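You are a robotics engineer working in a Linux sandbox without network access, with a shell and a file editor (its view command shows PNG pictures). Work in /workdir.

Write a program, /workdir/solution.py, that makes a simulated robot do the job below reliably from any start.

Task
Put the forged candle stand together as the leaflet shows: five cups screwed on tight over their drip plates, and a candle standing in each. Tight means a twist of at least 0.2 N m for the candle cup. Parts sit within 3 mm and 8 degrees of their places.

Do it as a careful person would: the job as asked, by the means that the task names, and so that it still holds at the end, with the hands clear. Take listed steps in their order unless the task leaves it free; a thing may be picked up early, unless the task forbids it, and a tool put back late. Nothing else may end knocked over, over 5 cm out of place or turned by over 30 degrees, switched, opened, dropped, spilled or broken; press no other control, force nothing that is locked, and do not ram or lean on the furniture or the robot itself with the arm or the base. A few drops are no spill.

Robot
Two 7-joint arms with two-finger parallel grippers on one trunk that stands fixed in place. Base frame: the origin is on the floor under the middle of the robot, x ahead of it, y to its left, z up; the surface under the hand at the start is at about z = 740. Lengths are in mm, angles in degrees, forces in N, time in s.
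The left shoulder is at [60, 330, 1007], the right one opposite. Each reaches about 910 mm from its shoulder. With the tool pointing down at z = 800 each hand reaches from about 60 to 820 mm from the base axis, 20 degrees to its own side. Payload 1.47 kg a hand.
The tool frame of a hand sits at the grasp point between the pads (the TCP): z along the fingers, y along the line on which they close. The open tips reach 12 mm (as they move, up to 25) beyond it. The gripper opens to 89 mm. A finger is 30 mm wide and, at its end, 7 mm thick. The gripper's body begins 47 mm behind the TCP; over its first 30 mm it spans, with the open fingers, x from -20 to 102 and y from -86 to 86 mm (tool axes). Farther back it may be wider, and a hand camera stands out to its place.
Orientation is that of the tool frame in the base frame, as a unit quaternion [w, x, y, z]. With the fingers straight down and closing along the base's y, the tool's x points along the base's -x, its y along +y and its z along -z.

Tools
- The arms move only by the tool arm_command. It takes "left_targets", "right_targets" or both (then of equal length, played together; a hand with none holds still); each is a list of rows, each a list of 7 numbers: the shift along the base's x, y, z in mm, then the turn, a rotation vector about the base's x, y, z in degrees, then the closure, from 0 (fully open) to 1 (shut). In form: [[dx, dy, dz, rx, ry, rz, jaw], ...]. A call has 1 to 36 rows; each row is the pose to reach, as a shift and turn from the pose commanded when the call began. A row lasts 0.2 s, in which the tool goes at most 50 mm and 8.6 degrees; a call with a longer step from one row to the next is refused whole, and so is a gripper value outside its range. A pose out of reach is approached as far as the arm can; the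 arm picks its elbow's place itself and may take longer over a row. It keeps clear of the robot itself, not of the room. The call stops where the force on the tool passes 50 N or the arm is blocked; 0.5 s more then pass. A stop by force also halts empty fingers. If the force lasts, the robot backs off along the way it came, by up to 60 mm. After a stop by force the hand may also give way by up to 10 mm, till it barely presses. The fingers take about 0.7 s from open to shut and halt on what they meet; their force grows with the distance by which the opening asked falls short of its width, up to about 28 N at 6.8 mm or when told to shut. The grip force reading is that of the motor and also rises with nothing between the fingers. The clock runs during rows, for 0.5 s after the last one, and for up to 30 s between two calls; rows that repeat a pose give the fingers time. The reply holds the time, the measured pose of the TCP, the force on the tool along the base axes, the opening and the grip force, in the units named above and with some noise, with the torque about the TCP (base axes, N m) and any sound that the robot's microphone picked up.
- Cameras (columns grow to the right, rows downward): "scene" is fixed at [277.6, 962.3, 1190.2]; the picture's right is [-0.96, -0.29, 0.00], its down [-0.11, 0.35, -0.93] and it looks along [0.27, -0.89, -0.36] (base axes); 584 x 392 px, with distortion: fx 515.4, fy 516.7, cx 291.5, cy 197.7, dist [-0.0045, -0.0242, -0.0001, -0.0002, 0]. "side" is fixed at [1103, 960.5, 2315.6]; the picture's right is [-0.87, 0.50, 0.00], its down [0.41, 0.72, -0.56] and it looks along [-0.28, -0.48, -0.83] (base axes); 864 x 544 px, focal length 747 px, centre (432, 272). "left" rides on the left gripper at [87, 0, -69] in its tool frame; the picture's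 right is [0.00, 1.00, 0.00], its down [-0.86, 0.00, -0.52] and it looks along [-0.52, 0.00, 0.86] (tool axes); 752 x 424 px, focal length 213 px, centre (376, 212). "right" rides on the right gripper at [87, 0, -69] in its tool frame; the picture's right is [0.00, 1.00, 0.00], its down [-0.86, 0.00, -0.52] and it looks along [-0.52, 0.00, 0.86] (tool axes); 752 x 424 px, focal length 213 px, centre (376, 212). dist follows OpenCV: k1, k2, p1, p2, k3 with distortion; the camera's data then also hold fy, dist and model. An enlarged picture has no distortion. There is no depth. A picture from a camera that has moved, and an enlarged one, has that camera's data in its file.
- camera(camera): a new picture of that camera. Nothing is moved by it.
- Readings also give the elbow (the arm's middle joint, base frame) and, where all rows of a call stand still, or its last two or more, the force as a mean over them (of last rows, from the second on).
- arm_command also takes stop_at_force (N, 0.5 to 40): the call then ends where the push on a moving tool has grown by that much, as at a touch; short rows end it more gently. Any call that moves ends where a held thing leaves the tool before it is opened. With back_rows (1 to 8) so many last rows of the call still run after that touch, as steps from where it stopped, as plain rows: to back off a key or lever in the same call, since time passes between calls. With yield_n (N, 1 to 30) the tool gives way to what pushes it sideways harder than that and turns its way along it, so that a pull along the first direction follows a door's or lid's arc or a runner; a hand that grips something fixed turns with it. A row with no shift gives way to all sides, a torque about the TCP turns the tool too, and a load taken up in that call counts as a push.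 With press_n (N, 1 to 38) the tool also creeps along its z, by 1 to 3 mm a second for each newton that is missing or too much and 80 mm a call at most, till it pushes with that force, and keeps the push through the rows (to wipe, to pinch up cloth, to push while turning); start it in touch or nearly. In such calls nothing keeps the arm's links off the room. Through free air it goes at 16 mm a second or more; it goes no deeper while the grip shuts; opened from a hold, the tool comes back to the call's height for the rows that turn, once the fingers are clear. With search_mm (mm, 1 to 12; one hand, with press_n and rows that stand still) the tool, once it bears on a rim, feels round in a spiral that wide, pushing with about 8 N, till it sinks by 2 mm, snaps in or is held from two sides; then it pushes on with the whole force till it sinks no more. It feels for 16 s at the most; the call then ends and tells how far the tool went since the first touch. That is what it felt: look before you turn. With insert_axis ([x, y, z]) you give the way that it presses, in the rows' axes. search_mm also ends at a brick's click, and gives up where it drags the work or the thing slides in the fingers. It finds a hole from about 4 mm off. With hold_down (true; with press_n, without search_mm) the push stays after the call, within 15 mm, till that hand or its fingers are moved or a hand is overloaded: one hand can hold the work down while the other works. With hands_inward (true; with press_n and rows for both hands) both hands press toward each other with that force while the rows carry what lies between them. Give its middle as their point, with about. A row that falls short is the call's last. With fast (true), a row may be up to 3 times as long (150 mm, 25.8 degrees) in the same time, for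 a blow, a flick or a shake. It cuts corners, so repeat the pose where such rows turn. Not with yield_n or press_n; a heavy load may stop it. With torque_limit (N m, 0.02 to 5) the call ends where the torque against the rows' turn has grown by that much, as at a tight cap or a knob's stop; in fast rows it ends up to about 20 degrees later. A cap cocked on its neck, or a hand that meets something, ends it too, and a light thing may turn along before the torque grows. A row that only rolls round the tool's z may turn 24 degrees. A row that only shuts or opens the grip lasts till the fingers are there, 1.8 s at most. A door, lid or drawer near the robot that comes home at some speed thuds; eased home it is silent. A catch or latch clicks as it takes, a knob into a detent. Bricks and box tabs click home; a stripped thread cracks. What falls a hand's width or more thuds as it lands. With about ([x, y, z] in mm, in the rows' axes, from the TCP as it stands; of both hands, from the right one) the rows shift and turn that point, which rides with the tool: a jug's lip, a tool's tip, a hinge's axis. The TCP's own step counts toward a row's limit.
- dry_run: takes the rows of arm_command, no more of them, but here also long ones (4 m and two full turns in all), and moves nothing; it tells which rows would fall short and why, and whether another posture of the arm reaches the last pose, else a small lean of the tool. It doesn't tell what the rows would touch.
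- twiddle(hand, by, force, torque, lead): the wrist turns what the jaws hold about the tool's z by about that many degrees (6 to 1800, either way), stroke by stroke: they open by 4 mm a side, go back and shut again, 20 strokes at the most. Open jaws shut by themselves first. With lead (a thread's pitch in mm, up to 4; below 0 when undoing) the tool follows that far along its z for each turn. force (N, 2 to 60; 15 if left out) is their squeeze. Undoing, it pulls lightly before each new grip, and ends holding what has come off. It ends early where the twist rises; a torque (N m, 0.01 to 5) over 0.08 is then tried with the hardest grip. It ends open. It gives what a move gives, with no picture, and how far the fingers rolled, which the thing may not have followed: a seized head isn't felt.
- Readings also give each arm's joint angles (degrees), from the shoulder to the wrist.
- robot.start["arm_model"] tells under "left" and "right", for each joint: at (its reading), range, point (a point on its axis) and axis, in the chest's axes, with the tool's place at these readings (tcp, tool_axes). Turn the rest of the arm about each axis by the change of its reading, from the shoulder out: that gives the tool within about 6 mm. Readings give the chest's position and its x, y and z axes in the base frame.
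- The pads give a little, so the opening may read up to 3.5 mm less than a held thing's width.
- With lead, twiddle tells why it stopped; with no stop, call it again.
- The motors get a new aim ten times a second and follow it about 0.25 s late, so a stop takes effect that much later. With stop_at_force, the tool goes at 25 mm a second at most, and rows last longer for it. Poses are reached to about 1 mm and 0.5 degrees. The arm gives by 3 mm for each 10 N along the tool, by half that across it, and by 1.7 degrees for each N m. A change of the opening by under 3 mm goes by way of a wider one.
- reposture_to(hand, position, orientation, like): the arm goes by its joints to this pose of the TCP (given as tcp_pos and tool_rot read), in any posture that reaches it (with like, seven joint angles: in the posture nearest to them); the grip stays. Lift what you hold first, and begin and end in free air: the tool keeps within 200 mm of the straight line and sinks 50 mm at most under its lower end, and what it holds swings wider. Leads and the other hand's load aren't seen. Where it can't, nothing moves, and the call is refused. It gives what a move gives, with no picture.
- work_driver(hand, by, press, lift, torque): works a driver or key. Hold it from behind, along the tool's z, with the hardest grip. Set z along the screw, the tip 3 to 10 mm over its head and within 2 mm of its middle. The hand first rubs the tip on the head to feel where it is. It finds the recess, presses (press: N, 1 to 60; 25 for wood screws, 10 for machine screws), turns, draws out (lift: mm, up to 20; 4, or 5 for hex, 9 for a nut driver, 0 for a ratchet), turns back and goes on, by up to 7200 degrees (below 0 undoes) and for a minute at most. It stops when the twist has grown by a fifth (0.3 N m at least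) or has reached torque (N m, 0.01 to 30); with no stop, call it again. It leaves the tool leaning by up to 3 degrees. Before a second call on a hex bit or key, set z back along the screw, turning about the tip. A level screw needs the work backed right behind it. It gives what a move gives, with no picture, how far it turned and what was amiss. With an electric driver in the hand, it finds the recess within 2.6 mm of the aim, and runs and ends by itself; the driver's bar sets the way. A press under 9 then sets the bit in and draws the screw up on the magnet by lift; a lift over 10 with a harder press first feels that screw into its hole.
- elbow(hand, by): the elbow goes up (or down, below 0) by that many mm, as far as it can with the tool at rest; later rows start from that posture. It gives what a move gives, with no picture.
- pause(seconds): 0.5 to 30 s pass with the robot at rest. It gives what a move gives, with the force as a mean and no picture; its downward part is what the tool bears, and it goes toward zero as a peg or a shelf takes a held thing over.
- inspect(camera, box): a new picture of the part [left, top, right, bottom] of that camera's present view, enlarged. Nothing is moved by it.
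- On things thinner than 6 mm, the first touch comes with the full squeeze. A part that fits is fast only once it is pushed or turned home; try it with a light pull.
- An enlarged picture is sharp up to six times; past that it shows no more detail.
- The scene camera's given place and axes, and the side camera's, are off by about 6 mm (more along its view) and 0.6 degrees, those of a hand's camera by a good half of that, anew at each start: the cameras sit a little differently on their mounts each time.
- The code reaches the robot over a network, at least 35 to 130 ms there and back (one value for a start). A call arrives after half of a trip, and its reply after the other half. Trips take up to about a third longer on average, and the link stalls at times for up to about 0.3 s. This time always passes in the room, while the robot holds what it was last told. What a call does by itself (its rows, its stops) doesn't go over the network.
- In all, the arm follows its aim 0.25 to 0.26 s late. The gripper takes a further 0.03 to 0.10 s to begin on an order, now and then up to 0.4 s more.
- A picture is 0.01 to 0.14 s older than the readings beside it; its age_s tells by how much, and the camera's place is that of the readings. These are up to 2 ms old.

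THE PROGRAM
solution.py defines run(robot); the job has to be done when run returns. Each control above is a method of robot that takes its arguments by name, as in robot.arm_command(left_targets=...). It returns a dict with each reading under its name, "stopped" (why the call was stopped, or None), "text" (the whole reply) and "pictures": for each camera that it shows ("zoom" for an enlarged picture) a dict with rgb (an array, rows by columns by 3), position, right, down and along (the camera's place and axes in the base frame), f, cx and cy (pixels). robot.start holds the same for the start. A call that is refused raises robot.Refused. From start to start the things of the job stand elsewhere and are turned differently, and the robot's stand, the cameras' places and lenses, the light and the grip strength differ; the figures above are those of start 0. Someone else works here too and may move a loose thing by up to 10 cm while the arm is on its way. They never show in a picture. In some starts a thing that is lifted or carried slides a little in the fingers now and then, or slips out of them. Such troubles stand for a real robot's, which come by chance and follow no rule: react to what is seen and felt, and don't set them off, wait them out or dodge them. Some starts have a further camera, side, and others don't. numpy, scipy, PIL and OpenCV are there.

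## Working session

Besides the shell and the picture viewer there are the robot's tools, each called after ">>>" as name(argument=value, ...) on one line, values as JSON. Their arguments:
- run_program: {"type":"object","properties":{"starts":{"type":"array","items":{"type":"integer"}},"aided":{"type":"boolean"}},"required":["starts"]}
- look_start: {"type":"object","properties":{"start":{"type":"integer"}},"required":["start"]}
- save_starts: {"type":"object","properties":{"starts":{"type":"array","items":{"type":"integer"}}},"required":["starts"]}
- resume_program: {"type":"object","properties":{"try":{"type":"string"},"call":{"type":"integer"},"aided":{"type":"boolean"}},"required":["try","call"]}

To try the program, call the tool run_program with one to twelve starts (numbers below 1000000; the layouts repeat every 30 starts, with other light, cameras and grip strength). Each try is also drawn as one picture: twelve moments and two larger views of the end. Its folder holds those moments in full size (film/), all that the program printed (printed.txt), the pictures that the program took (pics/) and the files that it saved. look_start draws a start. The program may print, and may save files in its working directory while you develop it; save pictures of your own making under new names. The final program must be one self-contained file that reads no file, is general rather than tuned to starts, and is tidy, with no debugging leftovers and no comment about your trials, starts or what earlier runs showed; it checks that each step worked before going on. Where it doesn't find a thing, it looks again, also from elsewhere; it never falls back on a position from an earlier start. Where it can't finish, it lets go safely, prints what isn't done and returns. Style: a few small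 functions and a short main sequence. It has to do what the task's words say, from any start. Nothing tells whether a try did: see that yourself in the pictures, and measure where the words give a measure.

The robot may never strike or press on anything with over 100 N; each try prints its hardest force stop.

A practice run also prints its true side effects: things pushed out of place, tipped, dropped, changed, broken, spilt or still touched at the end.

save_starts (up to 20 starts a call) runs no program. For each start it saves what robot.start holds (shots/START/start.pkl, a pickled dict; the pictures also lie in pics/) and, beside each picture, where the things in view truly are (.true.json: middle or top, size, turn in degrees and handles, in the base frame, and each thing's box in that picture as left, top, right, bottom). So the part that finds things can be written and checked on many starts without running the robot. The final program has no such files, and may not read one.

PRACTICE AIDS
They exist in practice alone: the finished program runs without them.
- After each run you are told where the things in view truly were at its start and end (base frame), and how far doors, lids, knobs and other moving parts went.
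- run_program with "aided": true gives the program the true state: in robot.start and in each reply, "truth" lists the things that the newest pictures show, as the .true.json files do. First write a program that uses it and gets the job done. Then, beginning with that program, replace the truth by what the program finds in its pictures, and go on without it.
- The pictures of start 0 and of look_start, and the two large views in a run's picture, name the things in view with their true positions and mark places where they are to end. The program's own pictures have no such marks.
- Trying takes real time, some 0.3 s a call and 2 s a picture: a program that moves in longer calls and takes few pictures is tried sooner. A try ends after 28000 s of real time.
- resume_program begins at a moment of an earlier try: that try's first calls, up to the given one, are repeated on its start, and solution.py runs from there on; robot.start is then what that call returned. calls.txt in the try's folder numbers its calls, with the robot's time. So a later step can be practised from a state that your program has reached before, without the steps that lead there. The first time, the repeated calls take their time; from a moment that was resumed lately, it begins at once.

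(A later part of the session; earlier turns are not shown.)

>>> run_program(starts=[39,41,43,44,46,48,49,50,51])

```text
start 39: the program ran to its end; ended at 1646 s after 564 calls; force stops 0; side effects: none; picture: runs/039_start39/film.png
truly, at the start (base frame, mm): candle stand foot middle [737.0, -33.0, 840.0], turned -91.0 degrees; twisted sleeve middle [703.0, 152.0, 771.0], turned -115.0 degrees; long scrolled arm middle [814.0, 260.0, 768.0], turned 115.0 degrees; brass collar middle [522.0, -73.0, 753.0], turned -134.0 degrees; short scrolled arm middle [563.0, 339.0, 765.0], turned -110.0 degrees; bright spindle middle [664.0, 331.0, 763.0], turned -179.0 degrees; drip plate middle [568.0, -208.0, 760.0], turned -79.0 degrees; candle middle [410.0, 329.0, 791.0], turned -81.0 degrees; drip plate middle [585.0, -296.0, 760.0], turned -79.0 degrees; candle middle [419.0, 273.0, 791.0], turned -81.0 degrees; drip plate middle [601.0, -384.0, 760.0], turned -79.0 degrees; candle middle [427.0, 218.0, 791.0], turned -81.0 degrees; drip plate middle [655.0, -237.0, 760.0], turned -79.0 degrees; candle middle [436.0, 163.0, 791.0], turned -81.0 degrees; drip plate middle [672.0, -325.0, 760.0], turned -79.0 degrees; candle middle [444.0, 107.0, 791.0], turned -81.0 degrees
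truly, at the end (base frame, mm): candle stand foot middle [422.0, -25.0, 840.0], turned -150.0 degrees; twisted sleeve middle [423.0, -26.0, 795.0], turned -134.0 degrees; long scrolled arm middle [423.0, -25.0, 854.0], turned -150.0 degrees; brass collar middle [422.0, -24.0, 855.0], turned -126.0 degrees; short scrolled arm middle [423.0, -24.0, 893.0], turned -60.0 degrees; bright spindle middle [423.0, -25.0, 907.0], turned 150.0 degrees; drip plate middle [423.0, -25.0, 934.0], turned -45.0 degrees; candle middle [423.0, -25.0, 990.0], turned -127.0 degrees; drip plate middle [466.0, -100.0, 912.0], turned 10.0 degrees; candle middle [466.0, -100.0, 968.0], turned -111.0 degrees; drip plate middle [315.0, -88.0, 876.0], turned -21.0 degrees; candle middle [378.0, 52.0, 968.0], turned -97.0 degrees; drip plate middle [379.0, 51.0, 912.0], turned 0.0 degrees; candle middle [315.0, -87.0, 932.0], turned -96.0 degrees; drip plate middle [530.0, 38.0, 876.0], turned -35.0 degrees; candle middle [531.0, 38.0, 932.0], turned -52.0 degrees
Trouble: the short arm is not where it was
The candle stand is together.

start 41: the program ran to its end; ended at 1442 s after 502 calls; force stops 0; side effects: none; picture: runs/039_start41/film.png
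truly, at the start (base frame, mm): candle stand foot middle [454.0, -36.0, 840.0], turned -153.0 degrees; twisted sleeve middle [761.0, 64.0, 771.0], turned -23.0 degrees; long scrolled arm middle [814.0, 277.0, 768.0], turned -101.0 degrees; brass collar middle [477.0, 160.0, 753.0], turned -110.0 degrees; short scrolled arm middle [680.0, 327.0, 765.0], turned -106.0 degrees; bright spindle middle [493.0, 394.0, 763.0], turned -15.0 degrees; drip plate middle [612.0, -212.0, 760.0], turned -90.0 degrees; candle middle [556.0, 380.0, 791.0], turned -85.0 degrees; drip plate middle [612.0, -302.0, 760.0], turned -90.0 degrees; candle middle [561.0, 324.0, 791.0], turned -85.0 degrees; drip plate middle [613.0, -392.0, 760.0], turned -90.0 degrees; candle middle [565.0, 269.0, 791.0], turned -85.0 degrees; drip plate middle [692.0, -257.0, 760.0], turned -90.0 degrees; candle middle [570.0, 213.0, 791.0], turned -85.0 degrees; drip plate middle [693.0, -347.0, 760.0], turned -90.0 degrees; candle middle [574.0, 157.0, 791.0], turned -85.0 degrees
truly, at the end (base frame, mm): candle stand foot middle [437.0, -24.0, 840.0], turned -156.0 degrees; twisted sleeve middle [435.0, -24.0, 795.0], turned -33.0 degrees; long scrolled arm middle [437.0, -24.0, 854.0], turned -156.0 degrees; brass collar middle [436.0, -24.0, 855.0], turned -132.0 degrees; short scrolled arm middle [437.0, -24.0, 893.0], turned 114.0 degrees; bright spindle middle [436.0, -23.0, 907.0], turned -70.0 degrees; drip plate middle [437.0, -23.0, 934.0], turned -81.0 degrees; candle middle [436.0, -24.0, 990.0], turned -122.0 degrees; drip plate middle [402.0, 56.0, 912.0], turned -6.0 degrees; candle middle [401.0, 57.0, 968.0], turned -78.0 degrees; drip plate middle [323.0, -74.0, 876.0], turned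 -36.0 degrees; candle middle [473.0, -104.0, 968.0], turned -92.0 degrees; drip plate middle [473.0, -103.0, 912.0], turned -6.0 degrees; candle middle [551.0, 26.0, 932.0], turned -77.0 degrees; drip plate middle [551.0, 26.0, 876.0], turned -52.0 degrees; candle middle [322.0, -74.0, 932.0], turned -121.0 degrees
Trouble: the post is not where it was
The candle stand is together.

start 43: the program ran to its end; ended at 1619 s after 569 calls; force stops 0; side effects: none; picture: runs/039_start43/film.png
truly, at the start (base frame, mm): candle stand foot middle [647.0, 151.0, 840.0], turned -87.0 degrees; twisted sleeve middle [451.0, 295.0, 771.0], turned 22.0 degrees; long scrolled arm middle [696.0, 588.0, 768.0], turned 80.0 degrees; brass collar middle [448.0, 521.0, 753.0], turned -102.0 degrees; short scrolled arm middle [793.0, 125.0, 765.0], turned 83.0 degrees; bright spindle middle [729.0, 366.0, 763.0], turned -27.0 degrees; drip plate middle [682.0, -82.0, 760.0], turned -87.0 degrees; candle middle [537.0, 513.0, 791.0], turned -79.0 degrees; drip plate middle [686.0, -171.0, 760.0], turned -87.0 degrees; candle middle [548.0, 458.0, 791.0], turned -79.0 degrees; drip plate middle [690.0, -261.0, 760.0], turned -87.0 degrees; candle middle [558.0, 403.0, 791.0], turned -79.0 degrees; drip plate middle [764.0, -123.0, 760.0], turned -87.0 degrees; candle middle [569.0, 348.0, 791.0], turned -79.0 degrees; drip plate middle [768.0, -213.0, 760.0], turned -87.0 degrees; candle middle [580.0, 293.0, 791.0], turned -79.0 degrees
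truly, at the end (base frame, mm): candle stand foot middle [438.0, -21.0, 840.0], turned -88.0 degrees; twisted sleeve middle [440.0, -21.0, 795.0], turned -22.0 degrees; long scrolled arm middle [438.0, -21.0, 854.0], turned 92.0 degrees; brass collar middle [439.0, -20.0, 855.0], turned 175.0 degrees; short scrolled arm middle [438.0, -21.0, 893.0], turned -178.0 degrees; bright spindle middle [438.0, -21.0, 907.0], turned -70.0 degrees; drip plate middle [438.0, -21.0, 934.0], turned -69.0 degrees; candle middle [438.0, -22.0, 990.0], turned -138.0 degrees; drip plate middle [525.0, -18.0, 912.0], turned -70.0 degrees; candle middle [526.0, -19.0, 968.0], turned 178.0 degrees; drip plate middle [351.0, -24.0, 912.0], turned -59.0 degrees; candle middle [350.0, -24.0, 968.0], turned 164.0 degrees; drip plate middle [442.0, -145.0, 876.0], turned 111.0 degrees; candle middle [442.0, -145.0, 932.0], turned -92.0 degrees; drip plate middle [434.0, 103.0, 876.0], turned -145.0 degrees; candle middle [434.0, 104.0, 932.0], turned -62.0 degrees
Trouble: the left hand falls short
The candle stand is together.

start 44: the program ran to its end; ended at 1635 s after 575 calls; force stops 0; side effects: none; picture: runs/039_start44/film.png
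truly, at the start (base frame, mm): candle stand foot middle [684.0, -4.0, 840.0], turned 176.0 degrees; twisted sleeve middle [524.0, 128.0, 771.0], turned -114.0 degrees; long scrolled arm middle [715.0, 236.0, 768.0], turned 103.0 degrees; brass collar middle [762.0, 432.0, 753.0], turned -55.0 degrees; short scrolled arm middle [910.0, 363.0, 765.0], turned -115.0 degrees; bright spindle middle [341.0, 174.0, 763.0], turned -116.0 degrees; drip plate middle [688.0, -139.0, 760.0], turned -97.0 degrees; candle middle [525.0, 432.0, 791.0], turned -90.0 degrees; drip plate middle [677.0, -228.0, 760.0], turned -97.0 degrees; candle middle [525.0, 376.0, 791.0], turned -90.0 degrees; drip plate middle [665.0, -317.0, 760.0], turned -97.0 degrees; candle middle [525.0, 320.0, 791.0], turned -90.0 degrees; drip plate middle [762.0, -193.0, 760.0], turned -97.0 degrees; candle middle [525.0, 264.0, 791.0], turned -90.0 degrees; drip plate middle [750.0, -283.0, 760.0], turned -97.0 degrees; candle middle [525.0, 208.0, 791.0], turned -90.0 degrees
truly, at the end (base frame, mm): candle stand foot middle [380.0, -79.0, 840.0], turned 176.0 degrees; twisted sleeve middle [380.0, -79.0, 795.0], turned -119.0 degrees; long scrolled arm middle [380.0, -79.0, 854.0], turned 175.0 degrees; brass collar middle [379.0, -79.0, 855.0], turned -121.0 degrees; short scrolled arm middle [380.0, -79.0, 893.0], turned 85.0 degrees; bright spindle middle [380.0, -79.0, 907.0], turned -139.0 degrees; drip plate middle [379.0, -79.0, 934.0], turned -71.0 degrees; candle middle [380.0, -80.0, 990.0], turned -154.0 degrees; drip plate middle [386.0, 8.0, 912.0], turned -56.0 degrees; candle middle [386.0, 8.0, 968.0], turned 176.0 degrees; drip plate middle [373.0, -167.0, 912.0], turned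 -35.0 degrees; candle middle [373.0, -167.0, 968.0], turned -109.0 degrees; drip plate middle [503.0, -90.0, 876.0], turned -1.0 degrees; candle middle [504.0, -90.0, 932.0], turned -94.0 degrees; drip plate middle [256.0, -70.0, 876.0], turned -94.0 degrees; candle middle [255.0, -69.0, 932.0], turned -109.0 degrees
Trouble: the short arm left the fingers
Trouble: the plate left the fingers
The candle stand is together.

start 46: the program ran to its end; ended at 1502 s after 535 calls; force stops 0; side effects: none; picture: runs/039_start46/film.png
truly, at the start (base frame, mm): candle stand foot middle [502.0, 154.0, 840.0], turned -175.0 degrees; twisted sleeve middle [572.0, -26.0, 771.0], turned -172.0 degrees; long scrolled arm middle [705.0, 429.0, 768.0], turned 88.0 degrees; brass collar middle [678.0, 203.0, 753.0], turned 124.0 degrees; short scrolled arm middle [819.0, 201.0, 765.0], turned -97.0 degrees; bright spindle middle [545.0, 393.0, 763.0], turned 78.0 degrees; drip plate middle [655.0, -50.0, 760.0], turned -90.0 degrees; candle middle [470.0, 533.0, 791.0], turned -89.0 degrees; drip plate middle [655.0, -140.0, 760.0], turned -90.0 degrees; candle middle [470.0, 477.0, 791.0], turned -89.0 degrees; drip plate middle [655.0, -230.0, 760.0], turned -90.0 degrees; candle middle [471.0, 421.0, 791.0], turned -89.0 degrees; drip plate middle [735.0, -95.0, 760.0], turned -90.0 degrees; candle middle [472.0, 365.0, 791.0], turned -89.0 degrees; drip plate middle [735.0, -185.0, 760.0], turned -90.0 degrees; candle middle [472.0, 309.0, 791.0], turned -89.0 degrees
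truly, at the end (base frame, mm): candle stand foot middle [403.0, 41.0, 840.0], turned -176.0 degrees; twisted sleeve middle [404.0, 40.0, 795.0], turned -152.0 degrees; long scrolled arm middle [403.0, 41.0, 854.0], turned 4.0 degrees; brass collar middle [403.0, 41.0, 855.0], turned 97.0 degrees; short scrolled arm middle [403.0, 41.0, 893.0], turned -86.0 degrees; bright spindle middle [404.0, 41.0, 907.0], turned 38.0 degrees; drip plate middle [404.0, 41.0, 934.0], turned -116.0 degrees; candle middle [404.0, 41.0, 990.0], turned -161.0 degrees; drip plate middle [397.0, 129.0, 912.0], turned -40.0 degrees; candle middle [398.0, 129.0, 968.0], turned -170.0 degrees; drip plate middle [409.0, -46.0, 912.0], turned -52.0 degrees; candle middle [409.0, -47.0, 968.0], turned -178.0 degrees; drip plate middle [527.0, 50.0, 876.0], turned -71.0 degrees; candle middle [527.0, 50.0, 932.0], turned -162.0 degrees; drip plate middle [278.0, 32.0, 876.0], turned -56.0 degrees; candle middle [278.0, 32.0, 932.0], turned -100.0 degrees
Trouble: the cup left the fingers
Trouble: stopped in row 2 (right hand): the held thing left the tool; the commanded pose is now the measured one
The candle stand is together.

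start 48: the program ran to its end; ended at 1341 s after 471 calls; force stops 0; side effects: none; picture: runs/039_start48/film.png
truly, at the start (base frame, mm): candle stand foot middle [686.0, 176.0, 840.0], turned -80.0 degrees; twisted sleeve middle [670.0, 339.0, 771.0], turned 64.0 degrees; long scrolled arm middle [807.0, 431.0, 768.0], turned -63.0 degrees; brass collar middle [694.0, 470.0, 753.0], turned -17.0 degrees; short scrolled arm middle [451.0, 489.0, 765.0], turned -100.0 degrees; bright spindle middle [484.0, 216.0, 763.0], turned 46.0 degrees; drip plate middle [697.0, 34.0, 760.0], turned -116.0 degrees; candle middle [571.0, 567.0, 791.0], turned -88.0 degrees; drip plate middle [658.0, -47.0, 760.0], turned -116.0 degrees; candle middle [572.0, 511.0, 791.0], turned -88.0 degrees; drip plate middle [619.0, -128.0, 760.0], turned -116.0 degrees; candle middle [574.0, 455.0, 791.0], turned -88.0 degrees; drip plate middle [750.0, -42.0, 760.0], turned -116.0 degrees; candle middle [575.0, 399.0, 791.0], turned -88.0 degrees; drip plate middle [710.0, -123.0, 760.0], turned -116.0 degrees; candle middle [577.0, 343.0, 791.0], turned -88.0 degrees
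truly, at the end (base frame, mm): candle stand foot middle [377.0, 60.0, 840.0], turned -81.0 degrees; twisted sleeve middle [377.0, 59.0, 795.0], turned 26.0 degrees; long scrolled arm middle [377.0, 60.0, 854.0], turned -81.0 degrees; brass collar middle [378.0, 59.0, 855.0], turned -74.0 degrees; short scrolled arm middle [377.0, 60.0, 893.0], turned -171.0 degrees; bright spindle middle [376.0, 60.0, 907.0], turned 24.0 degrees; drip plate middle [463.0, 74.0, 912.0], turned -112.0 degrees; candle middle [378.0, 60.0, 990.0], turned -155.0 degrees; drip plate middle [377.0, 60.0, 934.0], turned -127.0 degrees; candle middle [464.0, 74.0, 968.0], turned -169.0 degrees; drip plate middle [291.0, 46.0, 912.0], turned -97.0 degrees; candle middle [290.0, 46.0, 968.0], turned 175.0 degrees; drip plate middle [357.0, 183.0, 876.0], turned -92.0 degrees; candle middle [396.0, -64.0, 932.0], turned 176.0 degrees; drip plate middle [396.0, -64.0, 876.0], turned -81.0 degrees; candle middle [358.0, 183.0, 932.0], turned -65.0 degrees
The candle stand is together.

start 49: the program ran to its end; ended at 1560 s after 513 calls; force stops 0; side effects: none; picture: runs/039_start49/film.png
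truly, at the start (base frame, mm): candle stand foot middle [739.0, -21.0, 840.0], turned -79.0 degrees; twisted sleeve middle [511.0, 47.0, 771.0], turned 26.0 degrees; long scrolled arm middle [850.0, 117.0, 768.0], turned -179.0 degrees; brass collar middle [731.0, 219.0, 753.0], turned -8.0 degrees; short scrolled arm middle [768.0, 439.0, 765.0], turned 62.0 degrees; bright spindle middle [640.0, 513.0, 763.0], turned 54.0 degrees; drip plate middle [684.0, -189.0, 760.0], turned -88.0 degrees; candle middle [585.0, 365.0, 791.0], turned -120.0 degrees; drip plate middle [687.0, -279.0, 760.0], turned -88.0 degrees; candle middle [557.0, 316.0, 791.0], turned -120.0 degrees; drip plate middle [690.0, -369.0, 760.0], turned -88.0 degrees; candle middle [529.0, 268.0, 791.0], turned -120.0 degrees; drip plate middle [765.0, -231.0, 760.0], turned -88.0 degrees; candle middle [502.0, 219.0, 791.0], turned -120.0 degrees; drip plate middle [768.0, -321.0, 760.0], turned -88.0 degrees; candle middle [474.0, 170.0, 791.0], turned -120.0 degrees
truly, at the end (base frame, mm): candle stand foot middle [418.0, 39.0, 840.0], turned -80.0 degrees; twisted sleeve middle [418.0, 39.0, 795.0], turned 25.0 degrees; long scrolled arm middle [418.0, 39.0, 854.0], turned 100.0 degrees; brass collar middle [419.0, 39.0, 855.0], turned -71.0 degrees; short scrolled arm middle [418.0, 39.0, 893.0], turned 10.0 degrees; bright spindle middle [418.0, 39.0, 907.0], turned 9.0 degrees; drip plate middle [418.0, 39.0, 934.0], turned -63.0 degrees; candle middle [419.0, 38.0, 990.0], turned -153.0 degrees; drip plate middle [504.0, 54.0, 912.0], turned -49.0 degrees; candle middle [505.0, 53.0, 968.0], turned -169.0 degrees; drip plate middle [441.0, -84.0, 876.0], turned -35.0 degrees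; candle middle [332.0, 24.0, 968.0], turned 177.0 degrees; drip plate middle [332.0, 24.0, 912.0], turned -62.0 degrees; candle middle [441.0, -85.0, 932.0], turned 178.0 degrees; drip plate middle [396.0, 161.0, 876.0], turned -34.0 degrees; candle middle [396.0, 161.0, 932.0], turned -19.0 degrees
Trouble: the collar is not where it was
The candle stand is together.

start 50: the program ran to its end; ended at 1452 s after 521 calls; force stops 0; side effects: none; picture: runs/039_start50/film.png
truly, at the start (base frame, mm): candle stand foot middle [801.0, 124.0, 840.0], turned -81.0 degrees; twisted sleeve middle [436.0, 87.0, 771.0], turned -52.0 degrees; long scrolled arm middle [938.0, 307.0, 768.0], turned 158.0 degrees; brass collar middle [381.0, 131.0, 753.0], turned -93.0 degrees; short scrolled arm middle [617.0, 364.0, 765.0], turned 80.0 degrees; bright spindle middle [670.0, 197.0, 763.0], turned -62.0 degrees; drip plate middle [735.0, -182.0, 760.0], turned -128.0 degrees; candle middle [517.0, 415.0, 791.0], turned -91.0 degrees; drip plate middle [679.0, -253.0, 760.0], turned -128.0 degrees; candle middle [515.0, 359.0, 791.0], turned -91.0 degrees; drip plate middle [624.0, -324.0, 760.0], turned -128.0 degrees; candle middle [514.0, 303.0, 791.0], turned -91.0 degrees; drip plate middle [770.0, -267.0, 760.0], turned -128.0 degrees; candle middle [513.0, 247.0, 791.0], turned -91.0 degrees; drip plate middle [714.0, -338.0, 760.0], turned -128.0 degrees; candle middle [512.0, 191.0, 791.0], turned -91.0 degrees
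truly, at the end (base frame, mm): candle stand foot middle [398.0, -101.0, 840.0], turned -76.0 degrees; twisted sleeve middle [398.0, -101.0, 795.0], turned -69.0 degrees; long scrolled arm middle [398.0, -101.0, 854.0], turned 105.0 degrees; brass collar middle [398.0, -100.0, 855.0], turned -107.0 degrees; short scrolled arm middle [398.0, -101.0, 893.0], turned 13.0 degrees; bright spindle middle [398.0, -101.0, 907.0], turned -93.0 degrees; drip plate middle [313.0, -121.0, 912.0], turned -98.0 degrees; candle middle [398.0, -101.0, 990.0], turned -152.0 degrees; drip plate middle [483.0, -81.0, 912.0], turned -106.0 degrees; candle middle [484.0, -81.0, 968.0], turned 177.0 degrees; drip plate middle [398.0, -100.0, 934.0], turned -107.0 degrees; candle middle [313.0, -121.0, 968.0], turned -107.0 degrees; drip plate middle [367.0, 19.0, 876.0], turned -121.0 degrees; candle middle [431.0, -222.0, 932.0], turned -122.0 degrees; drip plate middle [430.0, -221.0, 876.0], turned -167.0 degrees; candle middle [366.0, 21.0, 932.0], turned -93.0 degrees
Trouble: the post is not where it was
The candle stand is together.

start 51: the program ran to its end; ended at 1444 s after 513 calls; force stops 0; side effects: none; picture: runs/039_start51/film.png
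truly, at the start (base frame, mm): candle stand foot middle [628.0, 19.0, 840.0], turned 163.0 degrees; twisted sleeve middle [783.0, 186.0, 771.0], turned -150.0 degrees; long scrolled arm middle [890.0, 301.0, 768.0], turned 109.0 degrees; brass collar middle [483.0, 58.0, 753.0], turned 7.0 degrees; short scrolled arm middle [673.0, 396.0, 765.0], turned 80.0 degrees; bright spindle middle [832.0, 95.0, 763.0], turned -169.0 degrees; drip plate middle [656.0, -156.0, 760.0], turned -92.0 degrees; candle middle [473.0, 398.0, 791.0], turned -84.0 degrees; drip plate middle [652.0, -246.0, 760.0], turned -92.0 degrees; candle middle [479.0, 342.0, 791.0], turned -84.0 degrees; drip plate middle [648.0, -336.0, 760.0], turned -92.0 degrees; candle middle [485.0, 286.0, 791.0], turned -84.0 degrees; drip plate middle [734.0, -204.0, 760.0], turned -92.0 degrees; candle middle [491.0, 231.0, 791.0], turned -84.0 degrees; drip plate middle [730.0, -294.0, 760.0], turned -92.0 degrees; candle middle [498.0, 175.0, 791.0], turned -84.0 degrees
truly, at the end (base frame, mm): candle stand foot middle [380.0, 59.0, 840.0], turned 163.0 degrees; twisted sleeve middle [380.0, 59.0, 795.0], turned -179.0 degrees; long scrolled arm middle [380.0, 59.0, 854.0], turned 164.0 degrees; brass collar middle [379.0, 58.0, 855.0], turned 1.0 degrees; short scrolled arm middle [380.0, 59.0, 893.0], turned -107.0 degrees; bright spindle middle [380.0, 60.0, 907.0], turned 163.0 degrees; drip plate middle [380.0, 59.0, 934.0], turned -64.0 degrees; candle middle [380.0, 59.0, 990.0], turned -146.0 degrees; drip plate middle [405.0, 143.0, 912.0], turned -49.0 degrees; candle middle [405.0, 143.0, 968.0], turned -74.0 degrees; drip plate middle [499.0, 24.0, 876.0], turned -62.0 degrees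; candle middle [355.0, -25.0, 968.0], turned -86.0 degrees; drip plate middle [355.0, -24.0, 912.0], turned -109.0 degrees; candle middle [500.0, 25.0, 932.0], turned -100.0 degrees; drip plate middle [260.0, 93.0, 876.0], turned -123.0 degrees; candle middle [260.0, 94.0, 932.0], turned -160.0 degrees
Trouble: the long arm is not where it was
The candle stand is together.
```

```bash
cd /workdir; python3 dev/sum.py | cut -c1-200
```

```text
## 039_start39 [1646s c564] end cpu 372 rss 319
   [c163] TROUBLE the short arm is not where it was
   [c203] found 17 of 17 
   low: look_ 1.25#11foot sight 0.03#24shor check 0.64#28shor line_ 0.61#33spin confi 0.63#19long turns 1233 1105 1104 1135 1105
## 039_start41 [1442s c502] end cpu 310 rss 317
   [c41] TROUBLE the post is not where it was
   [c81] found 20 of 20 
   [c169] lower short arm: entry 73 end 4.0 left 71.6 
   [c209] lower plate: entry 10 end -2.0 left 10.6 
   low: look_ 0.09#0 sight 0.68#10long check 0.53#40plat line_ 0.60#77cup confi 0.64#14long turns 1130 1518 1114 1115 1112
## 039_start43 [1619s c569] end cpu 368 rss 320
   [c100] NOTE left hand out of reach, approached as far as the arm can: row 1 (row 1: joint 1 at its end (1 is at the shoulder); short by 11.0 mm and 2.
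   [c100] TROUBLE the left hand falls short
   [c101] NOTE left hand out of reach, approached as far as the arm can: row 2 (row 2: joint 1 at its end (1 is at the shoulder); short by 11.0 mm and 0.
   [c159] lower long arm: entry 115 end 46.8 left 93.0 
   [c161] lower long arm: entry 115 end 46.8 left 86.6 
   [c163] lower long arm: entry 115 end 46.8 left 86.5 
   [c165] lower long arm: entry 115 end 46.8 left 85.9 
   [c172] lower long arm: entry 115 end 47.0 left 85.6 
   [c174] lower long arm: entry 115 end 47.0 left 85.6 
   [c176] lower long arm: entry 115 end 47.0 left 85.7 
   [c178] lower long arm: entry 115 end 47.0 left 85.7 
   [c185] lower long arm: entry 115 end 45.2 left 83.4 
   [c187] lower long arm: entry 115 end 45.2 left 83.4 
   [c189] lower long arm: entry 115 end 45.2 left 83.5 
   [c191] lower long arm: entry 115 end 45.2 left 83.6 
   [c235] lower short arm: entry 73 end 2.8 left 13.4 
   [c237] lower short arm: entry 73 end 2.8 left 17.9 
   [c324] lower plate: entry 10 end -2.0 left 4.1 
   low: look_ 1.04#7foot sight 0.58#28shor check 0.66#30shor line_ 0.63#39plat confi 0.70#11slee turns 1224 1105 1095 1125 1088
## 039_start44 [1635s c575] end cpu 412 rss 337
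   [c323] found 12 of 12 plate [ 596 -113 740] 1 1.68*; cup [404 90 740] 0 0.94
   low: look_ 1.18#0 sight 0.71#10long check 0.72#24shor line_ 0.62#33plat confi 0.04#21shor turns 1112 1095 1075 1081 1102
## 039_start46 [1502s c535] end cpu 292 rss 344
   [c126] lower short arm: entry 73 end -1.0 left 50.1 
   [c128] lower short arm: entry 73 end -1.0 left 34.8 
   [c390] found 6 of 6 cup [ 798 -332 754] 90 1.15*; 
   low: look_ 1.01#3foot sight 0.66#16shor check 0.36#73cup line_ 0.57#14coll confi 0.68#21shor turns 1233 1106 1106 1105 1103
## 039_start48 [1341s c471] end cpu 229 rss 304
   [c396] lower candle: entry 21.5 end -2.0 left 15.3 
   low: look_ 1.10#0 sight 0.74#28spin check 0.57#25shor line_ 0.58#34plat confi 0.63#27shor turns 1234 1113 1087 1122 1114
## 039_start49 [1560s c513] end cpu 317 rss 319
   [c124] TROUBLE the collar is not where it was
   [c164] found 18 of 18 
   [c229] lower plate: entry 10 end -2.0 left 9.9 
   low: look_ 1.24#0 sight 0.02#16coll check 0.68#22shor line_ 0.62#63cup confi 0.63#11slee turns 1591 1122 1124 1095 1317
## 039_start50 [1452s c521] end cpu 330 rss 315
   [c43] TROUBLE the post is not where it was
   [c83] found 20 of 20 
   low: look_ 0.14#0 sight 0.77#23shor check 0.68#24shor line_ 0.63#33plat confi 0.67#18long turns 1155 1105 1075 1123 1095
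## 039_start51 [1444s c513] end cpu 348 rss 321
   [c113] TROUBLE the long arm is not where it was
   [c473] lower candle: entry 21.5 end -2.0 left 16.3 
   low: look_ 1.08#7foot sight 0.09#14long check 0.60#27shor line_ 0.67#62cup confi 0.65#29shor turns 1101 1056 1066 1081 1223
```

```bash
cd /workdir && grep -E 'c(8[0-9]|9[0-9]|10[0-3]|14[0-9]|15[0-9]|16[0-9]|17[0-2]|18[0-5]|19[0-9])\]' runs/039_start43/log.txt | grep -v 'fixture\|turned' | sed 's/  */ /g' | cut -c1-170; grep -E 'c(8[5-9]|9[0-9]|10[0-3])\]' runs/039_start43/moves.txt | sed 's/F=.*q=/q=/; s/  */ /g' | cut -c1-170
```

```text
[243s c80] fit#6 sight 1.09 at [438.4 -20.8 740. ] moved [-0.3 0.7 0. 0. 0. 0. ]
[252s c82] fit#7 look_down_post 1.04 at [438.2 -21.3 740. ] moved [-0.2 -0.5 0. 0. 0. 0. ]
[252s c82] mount sleeve cpu 78
[252s c82] take sleeve left [451.2 294.5 808.5] yaw 0 tilt 0
[258s c85] fit#8 sight 0.74 at [451.4 294.3 740. ] moved [ 0.3 -0.2 0. 0. 0. 0. ]
[268s c91] fit#9 check_hold 0.87 at [435.9 -20.3 969.6] moved [-0.5 -0.1 1.9 -0.1 0.3 0.2]
[268s c91] fit#10 line_up 1.02 at [438.1 -21.3 740. ] moved [-0.1 0.1 0. 0. 0. 0. ]
[275s c94] lower sleeve: entry 177 end 68.4 left 67.2 miss [ 0.4 1. 67.2 -0. 0.1 0.2] F [-0.5 0.8 -2.8]
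[281s c98] fit#11 confirm 0.70 at [440.6 -22.2 765.7] moved [ 2.4 -0.8 1.7 0. 0. 0. ]
[281s c98] confirm sleeve: score 0.70 off [ 2.4 -0.8 1.7 0. 0. 0. ]
[281s c98] mount long arm cpu 82
[281s c98] take long arm left [695.5 587.7 767.1] yaw 80 tilt 0
[290s c100] NOTE left hand out of reach, approached as far as the arm can: row 1 (row 1: joint 1 at its end (1 is at the shoulder); short by 11.0 mm and 2.0 degrees)
[290s c100] TROUBLE the left hand falls short
[290s c100] free_hands cpu 84
[292s c101] NOTE left hand out of reach, approached as far as the arm can: row 2 (row 2: joint 1 at its end (1 is at the shoulder); short by 11.0 mm and 0.0 degrees)
[379s c141] fit#12 look_down_post 1.10 at [438.5 -22.5 740. ] moved [-0. -0.4 0. 0. 0. 0. ]
[379s c141] found 19 of 19 lacking {} lowest candle [558 403 745] 0 0.95; candle [569 348 745] 0 0.96
[379s c141] mount long arm cpu 199
[379s c141] take long arm left [695.5 587.8 767.1] yaw -100 tilt 0
[424s c147] fit#13 sight 0.74 at [695.2 587.5 740. ] moved [-0.3 -0.2 0. 0. 0. -0.3]
[437s c154] fit#14 check_hold 0.70 at [439.7 -21.9 970.5] moved [-0.2 0.9 0.8 4.7 -0.3 -0.1]
[437s c154] fit#15 line_up 1.56 at [438.2 -21.7 740. ] moved [-0.3 0.8 0. 0. 0. 0. ]
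[439s c156] fit#16 check_hold 0.75 at [439.1 -18.7 970.5] moved [0. 0.1 0.7 2.4 0. 0.1]
[439s c156] fit#17 line_up 0.97 at [437.9 -21.6 740. ] moved [-0.2 0.1 0. 0. 0. 0. ]
[444s c159] lower long arm: entry 115 end 46.8 left 93.0 miss [-0.1 1.2 93. 0.4 0. 0. ] F [ 0.8 2.4 -5.4]
[446s c161] lower long arm: entry 115 end 46.8 left 86.6 miss [-0.3 -0.2 86.6 -0.1 -0.2 0.1] F [ 1.4 1.3 -3.2]
[448s c163] lower long arm: entry 115 end 46.8 left 86.5 miss [-0.4 -0.3 86.5 -0.1 -0.1 -0.1] F [ 1. 0. -2.8]
[451s c165] lower long arm: entry 115 end 46.8 left 85.9 miss [-0.2 -0.3 85.9 0.1 0.3 -0.1] F [ 1.2 -0.6 -4. ]
[454s c169] fit#18 check_hold 0.77 at [438.9 -20.3 969.5] moved [ 0. -0.1 0.2 -0.1 0.1 -0.1]
[454s c169] fit#19 line_up 1.62 at [438.1 -21.4 740. ] moved [-0.4 1.1 0. 0. 0. 0. ]
[459s c172] lower long arm: entry 115 end 47.0 left 85.6 miss [ 0.2 1. 85.6 0.4 -0.2 -0.3] F [ 0.7 0.5 -2.4]
[469s c182] fit#20 check_hold 0.77 at [438.4 -19.1 968.8] moved [-0. -0.3 -1.8 -0.3 0.4 -0.1]
[469s c182] fit#21 line_up 0.79 at [438. -21.7 740. ] moved [-0.5 0.8 0. 0. 0. 0. ]
[474s c185] lower long arm: entry 115 end 45.2 left 83.4 miss [-0.2 1.2 83.4 0.6 -0.2 -0.1] F [ 0.9 0.2 -4. ]
[480s c191] lower long arm: entry 115 end 45.2 left 83.6 miss [ 0.8 -0.9 83.6 0. -0.1 -0.1] F [-0.9 1.5 -6.4]
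[488s c196] fit#22 confirm 0.75 at [438.5 -21. 826.4] moved [ 0. 1.5 0.4 -0.1 0.1 -0.3]
[488s c196] confirm long arm: score 0.75 off [ 0. 1.5 0.4 -0.1 0.1 -0.3]
[488s c196] mount collar cpu 207
[488s c196] take collar left [447.6 521. 767.2] yaw 30 tilt 0
[259s c86] left n=1 [ 0. -0.6 -20.5 -0.1 -0. 0.1 0.4] -> [451.7, 296.4, 849.0] w=49.7 q=[-125 5 130 142 -6 42 10] 
[261s c87] left n=2 [ -0. -0.6 -40.1 0. -0.1 -0. 0.4] -> [452.3, 295.0, 807.6] w=49.6 q=[-123 -4 128 144 5 33 2] 
[263s c88] left n=1 [0. 0. 0. 0. 0. 0. 1.] -> [452.3, 294.8, 807.7] w=32.0 q=[-123 -4 128 144 5 33 2] 
[264s c89] left n=3 [ 0.5 0.5 34.2 0. -0.1 0. 1. ] -> [450.5, 294.4, 840.6] w=32.0 q=[-122 5 127 143 -6 39 10] 
[268s c90] left n=13 [ -13.6 -316. 195.6 -0.1 0. -43.1 1. ] -> [437.3, -20.2, 1036.3] w=32.0 q=[-107 -8 148 98 4 75 -4] 
[269s c92] left n=1 [ 1.1 -0.9 -17.6 0.2 -0.4 -0.1 1. ] -> [439.2, -20.5, 1019.5] w=32.0 q=[-106 -8 147 100 4 73 -4] 
[270s c93] left n=1 [-0.1 -0.4 -8.9 0. -0. -0.1 1. ] -> [438.9, -21.5, 1010.1] w=32.0 q=[-106 -9 147 101 5 71 -4] 
[275s c94] left n=4 [ 0. -0.1 -111.4 0. -0. -0.1 1. ] -> [439.4, -20.9, 897.9] w=32.0 q=[-107 -15 148 113 9 54 -7] 
[276s c95] left n=1 [0. 0. 0. 0. 0. 0. 0.5] -> [439.5, -21.0, 898.2] w=47.3 q=[-107 -15 148 113 9 54 -7] 
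[277s c96] left n=2 [-0. 0.7 39.1 -0. 0.1 0.1 0.5] -> [438.4, -21.7, 937.5] w=47.3 q=[-109 -12 150 110 6 60 -5] 
[281s c97] left n=5 [ 38.7 -39.4 -43.5 0.1 0.4 -1.9 0.5] -> [479.0, -61.2, 894.8] w=47.3 q=[-110 -27 148 98 16 60 -12] 
[288s c99] left n=22 [200.2 613.2 82.7 -0.1 -0.1 118.3 0.5] -> [678.3, 551.4, 978.9] w=47.3 q=[-174 -51 126 55 38 90 38] 
[290s c100] left n=6 [ 17.6 35.5 -150.5 0. -0. 6.3 0.5] -> [683.6, 574.0, 978.2] w=47.3 q=[-175 -67 93 45 71 104 36] left hand out of reach, approached as far as the arm 
[292s c101] left n=3 [-6.7 -2.8 40. 0. 0. 0. 0.5] -> [681.1, 572.2, 992.1] w=47.3 q=[-176 -66 93 43 71 105 36] left hand out of reach, approached as far as the arm can: r
[296s c102] left n=14 [-380.7 7.7 68.1 -0.2 0.1 -27.7 0.5] -> [299.3, 581.0, 1060.1] w=47.3 q=[-129 -57 50 123 41 99 -38] 
```

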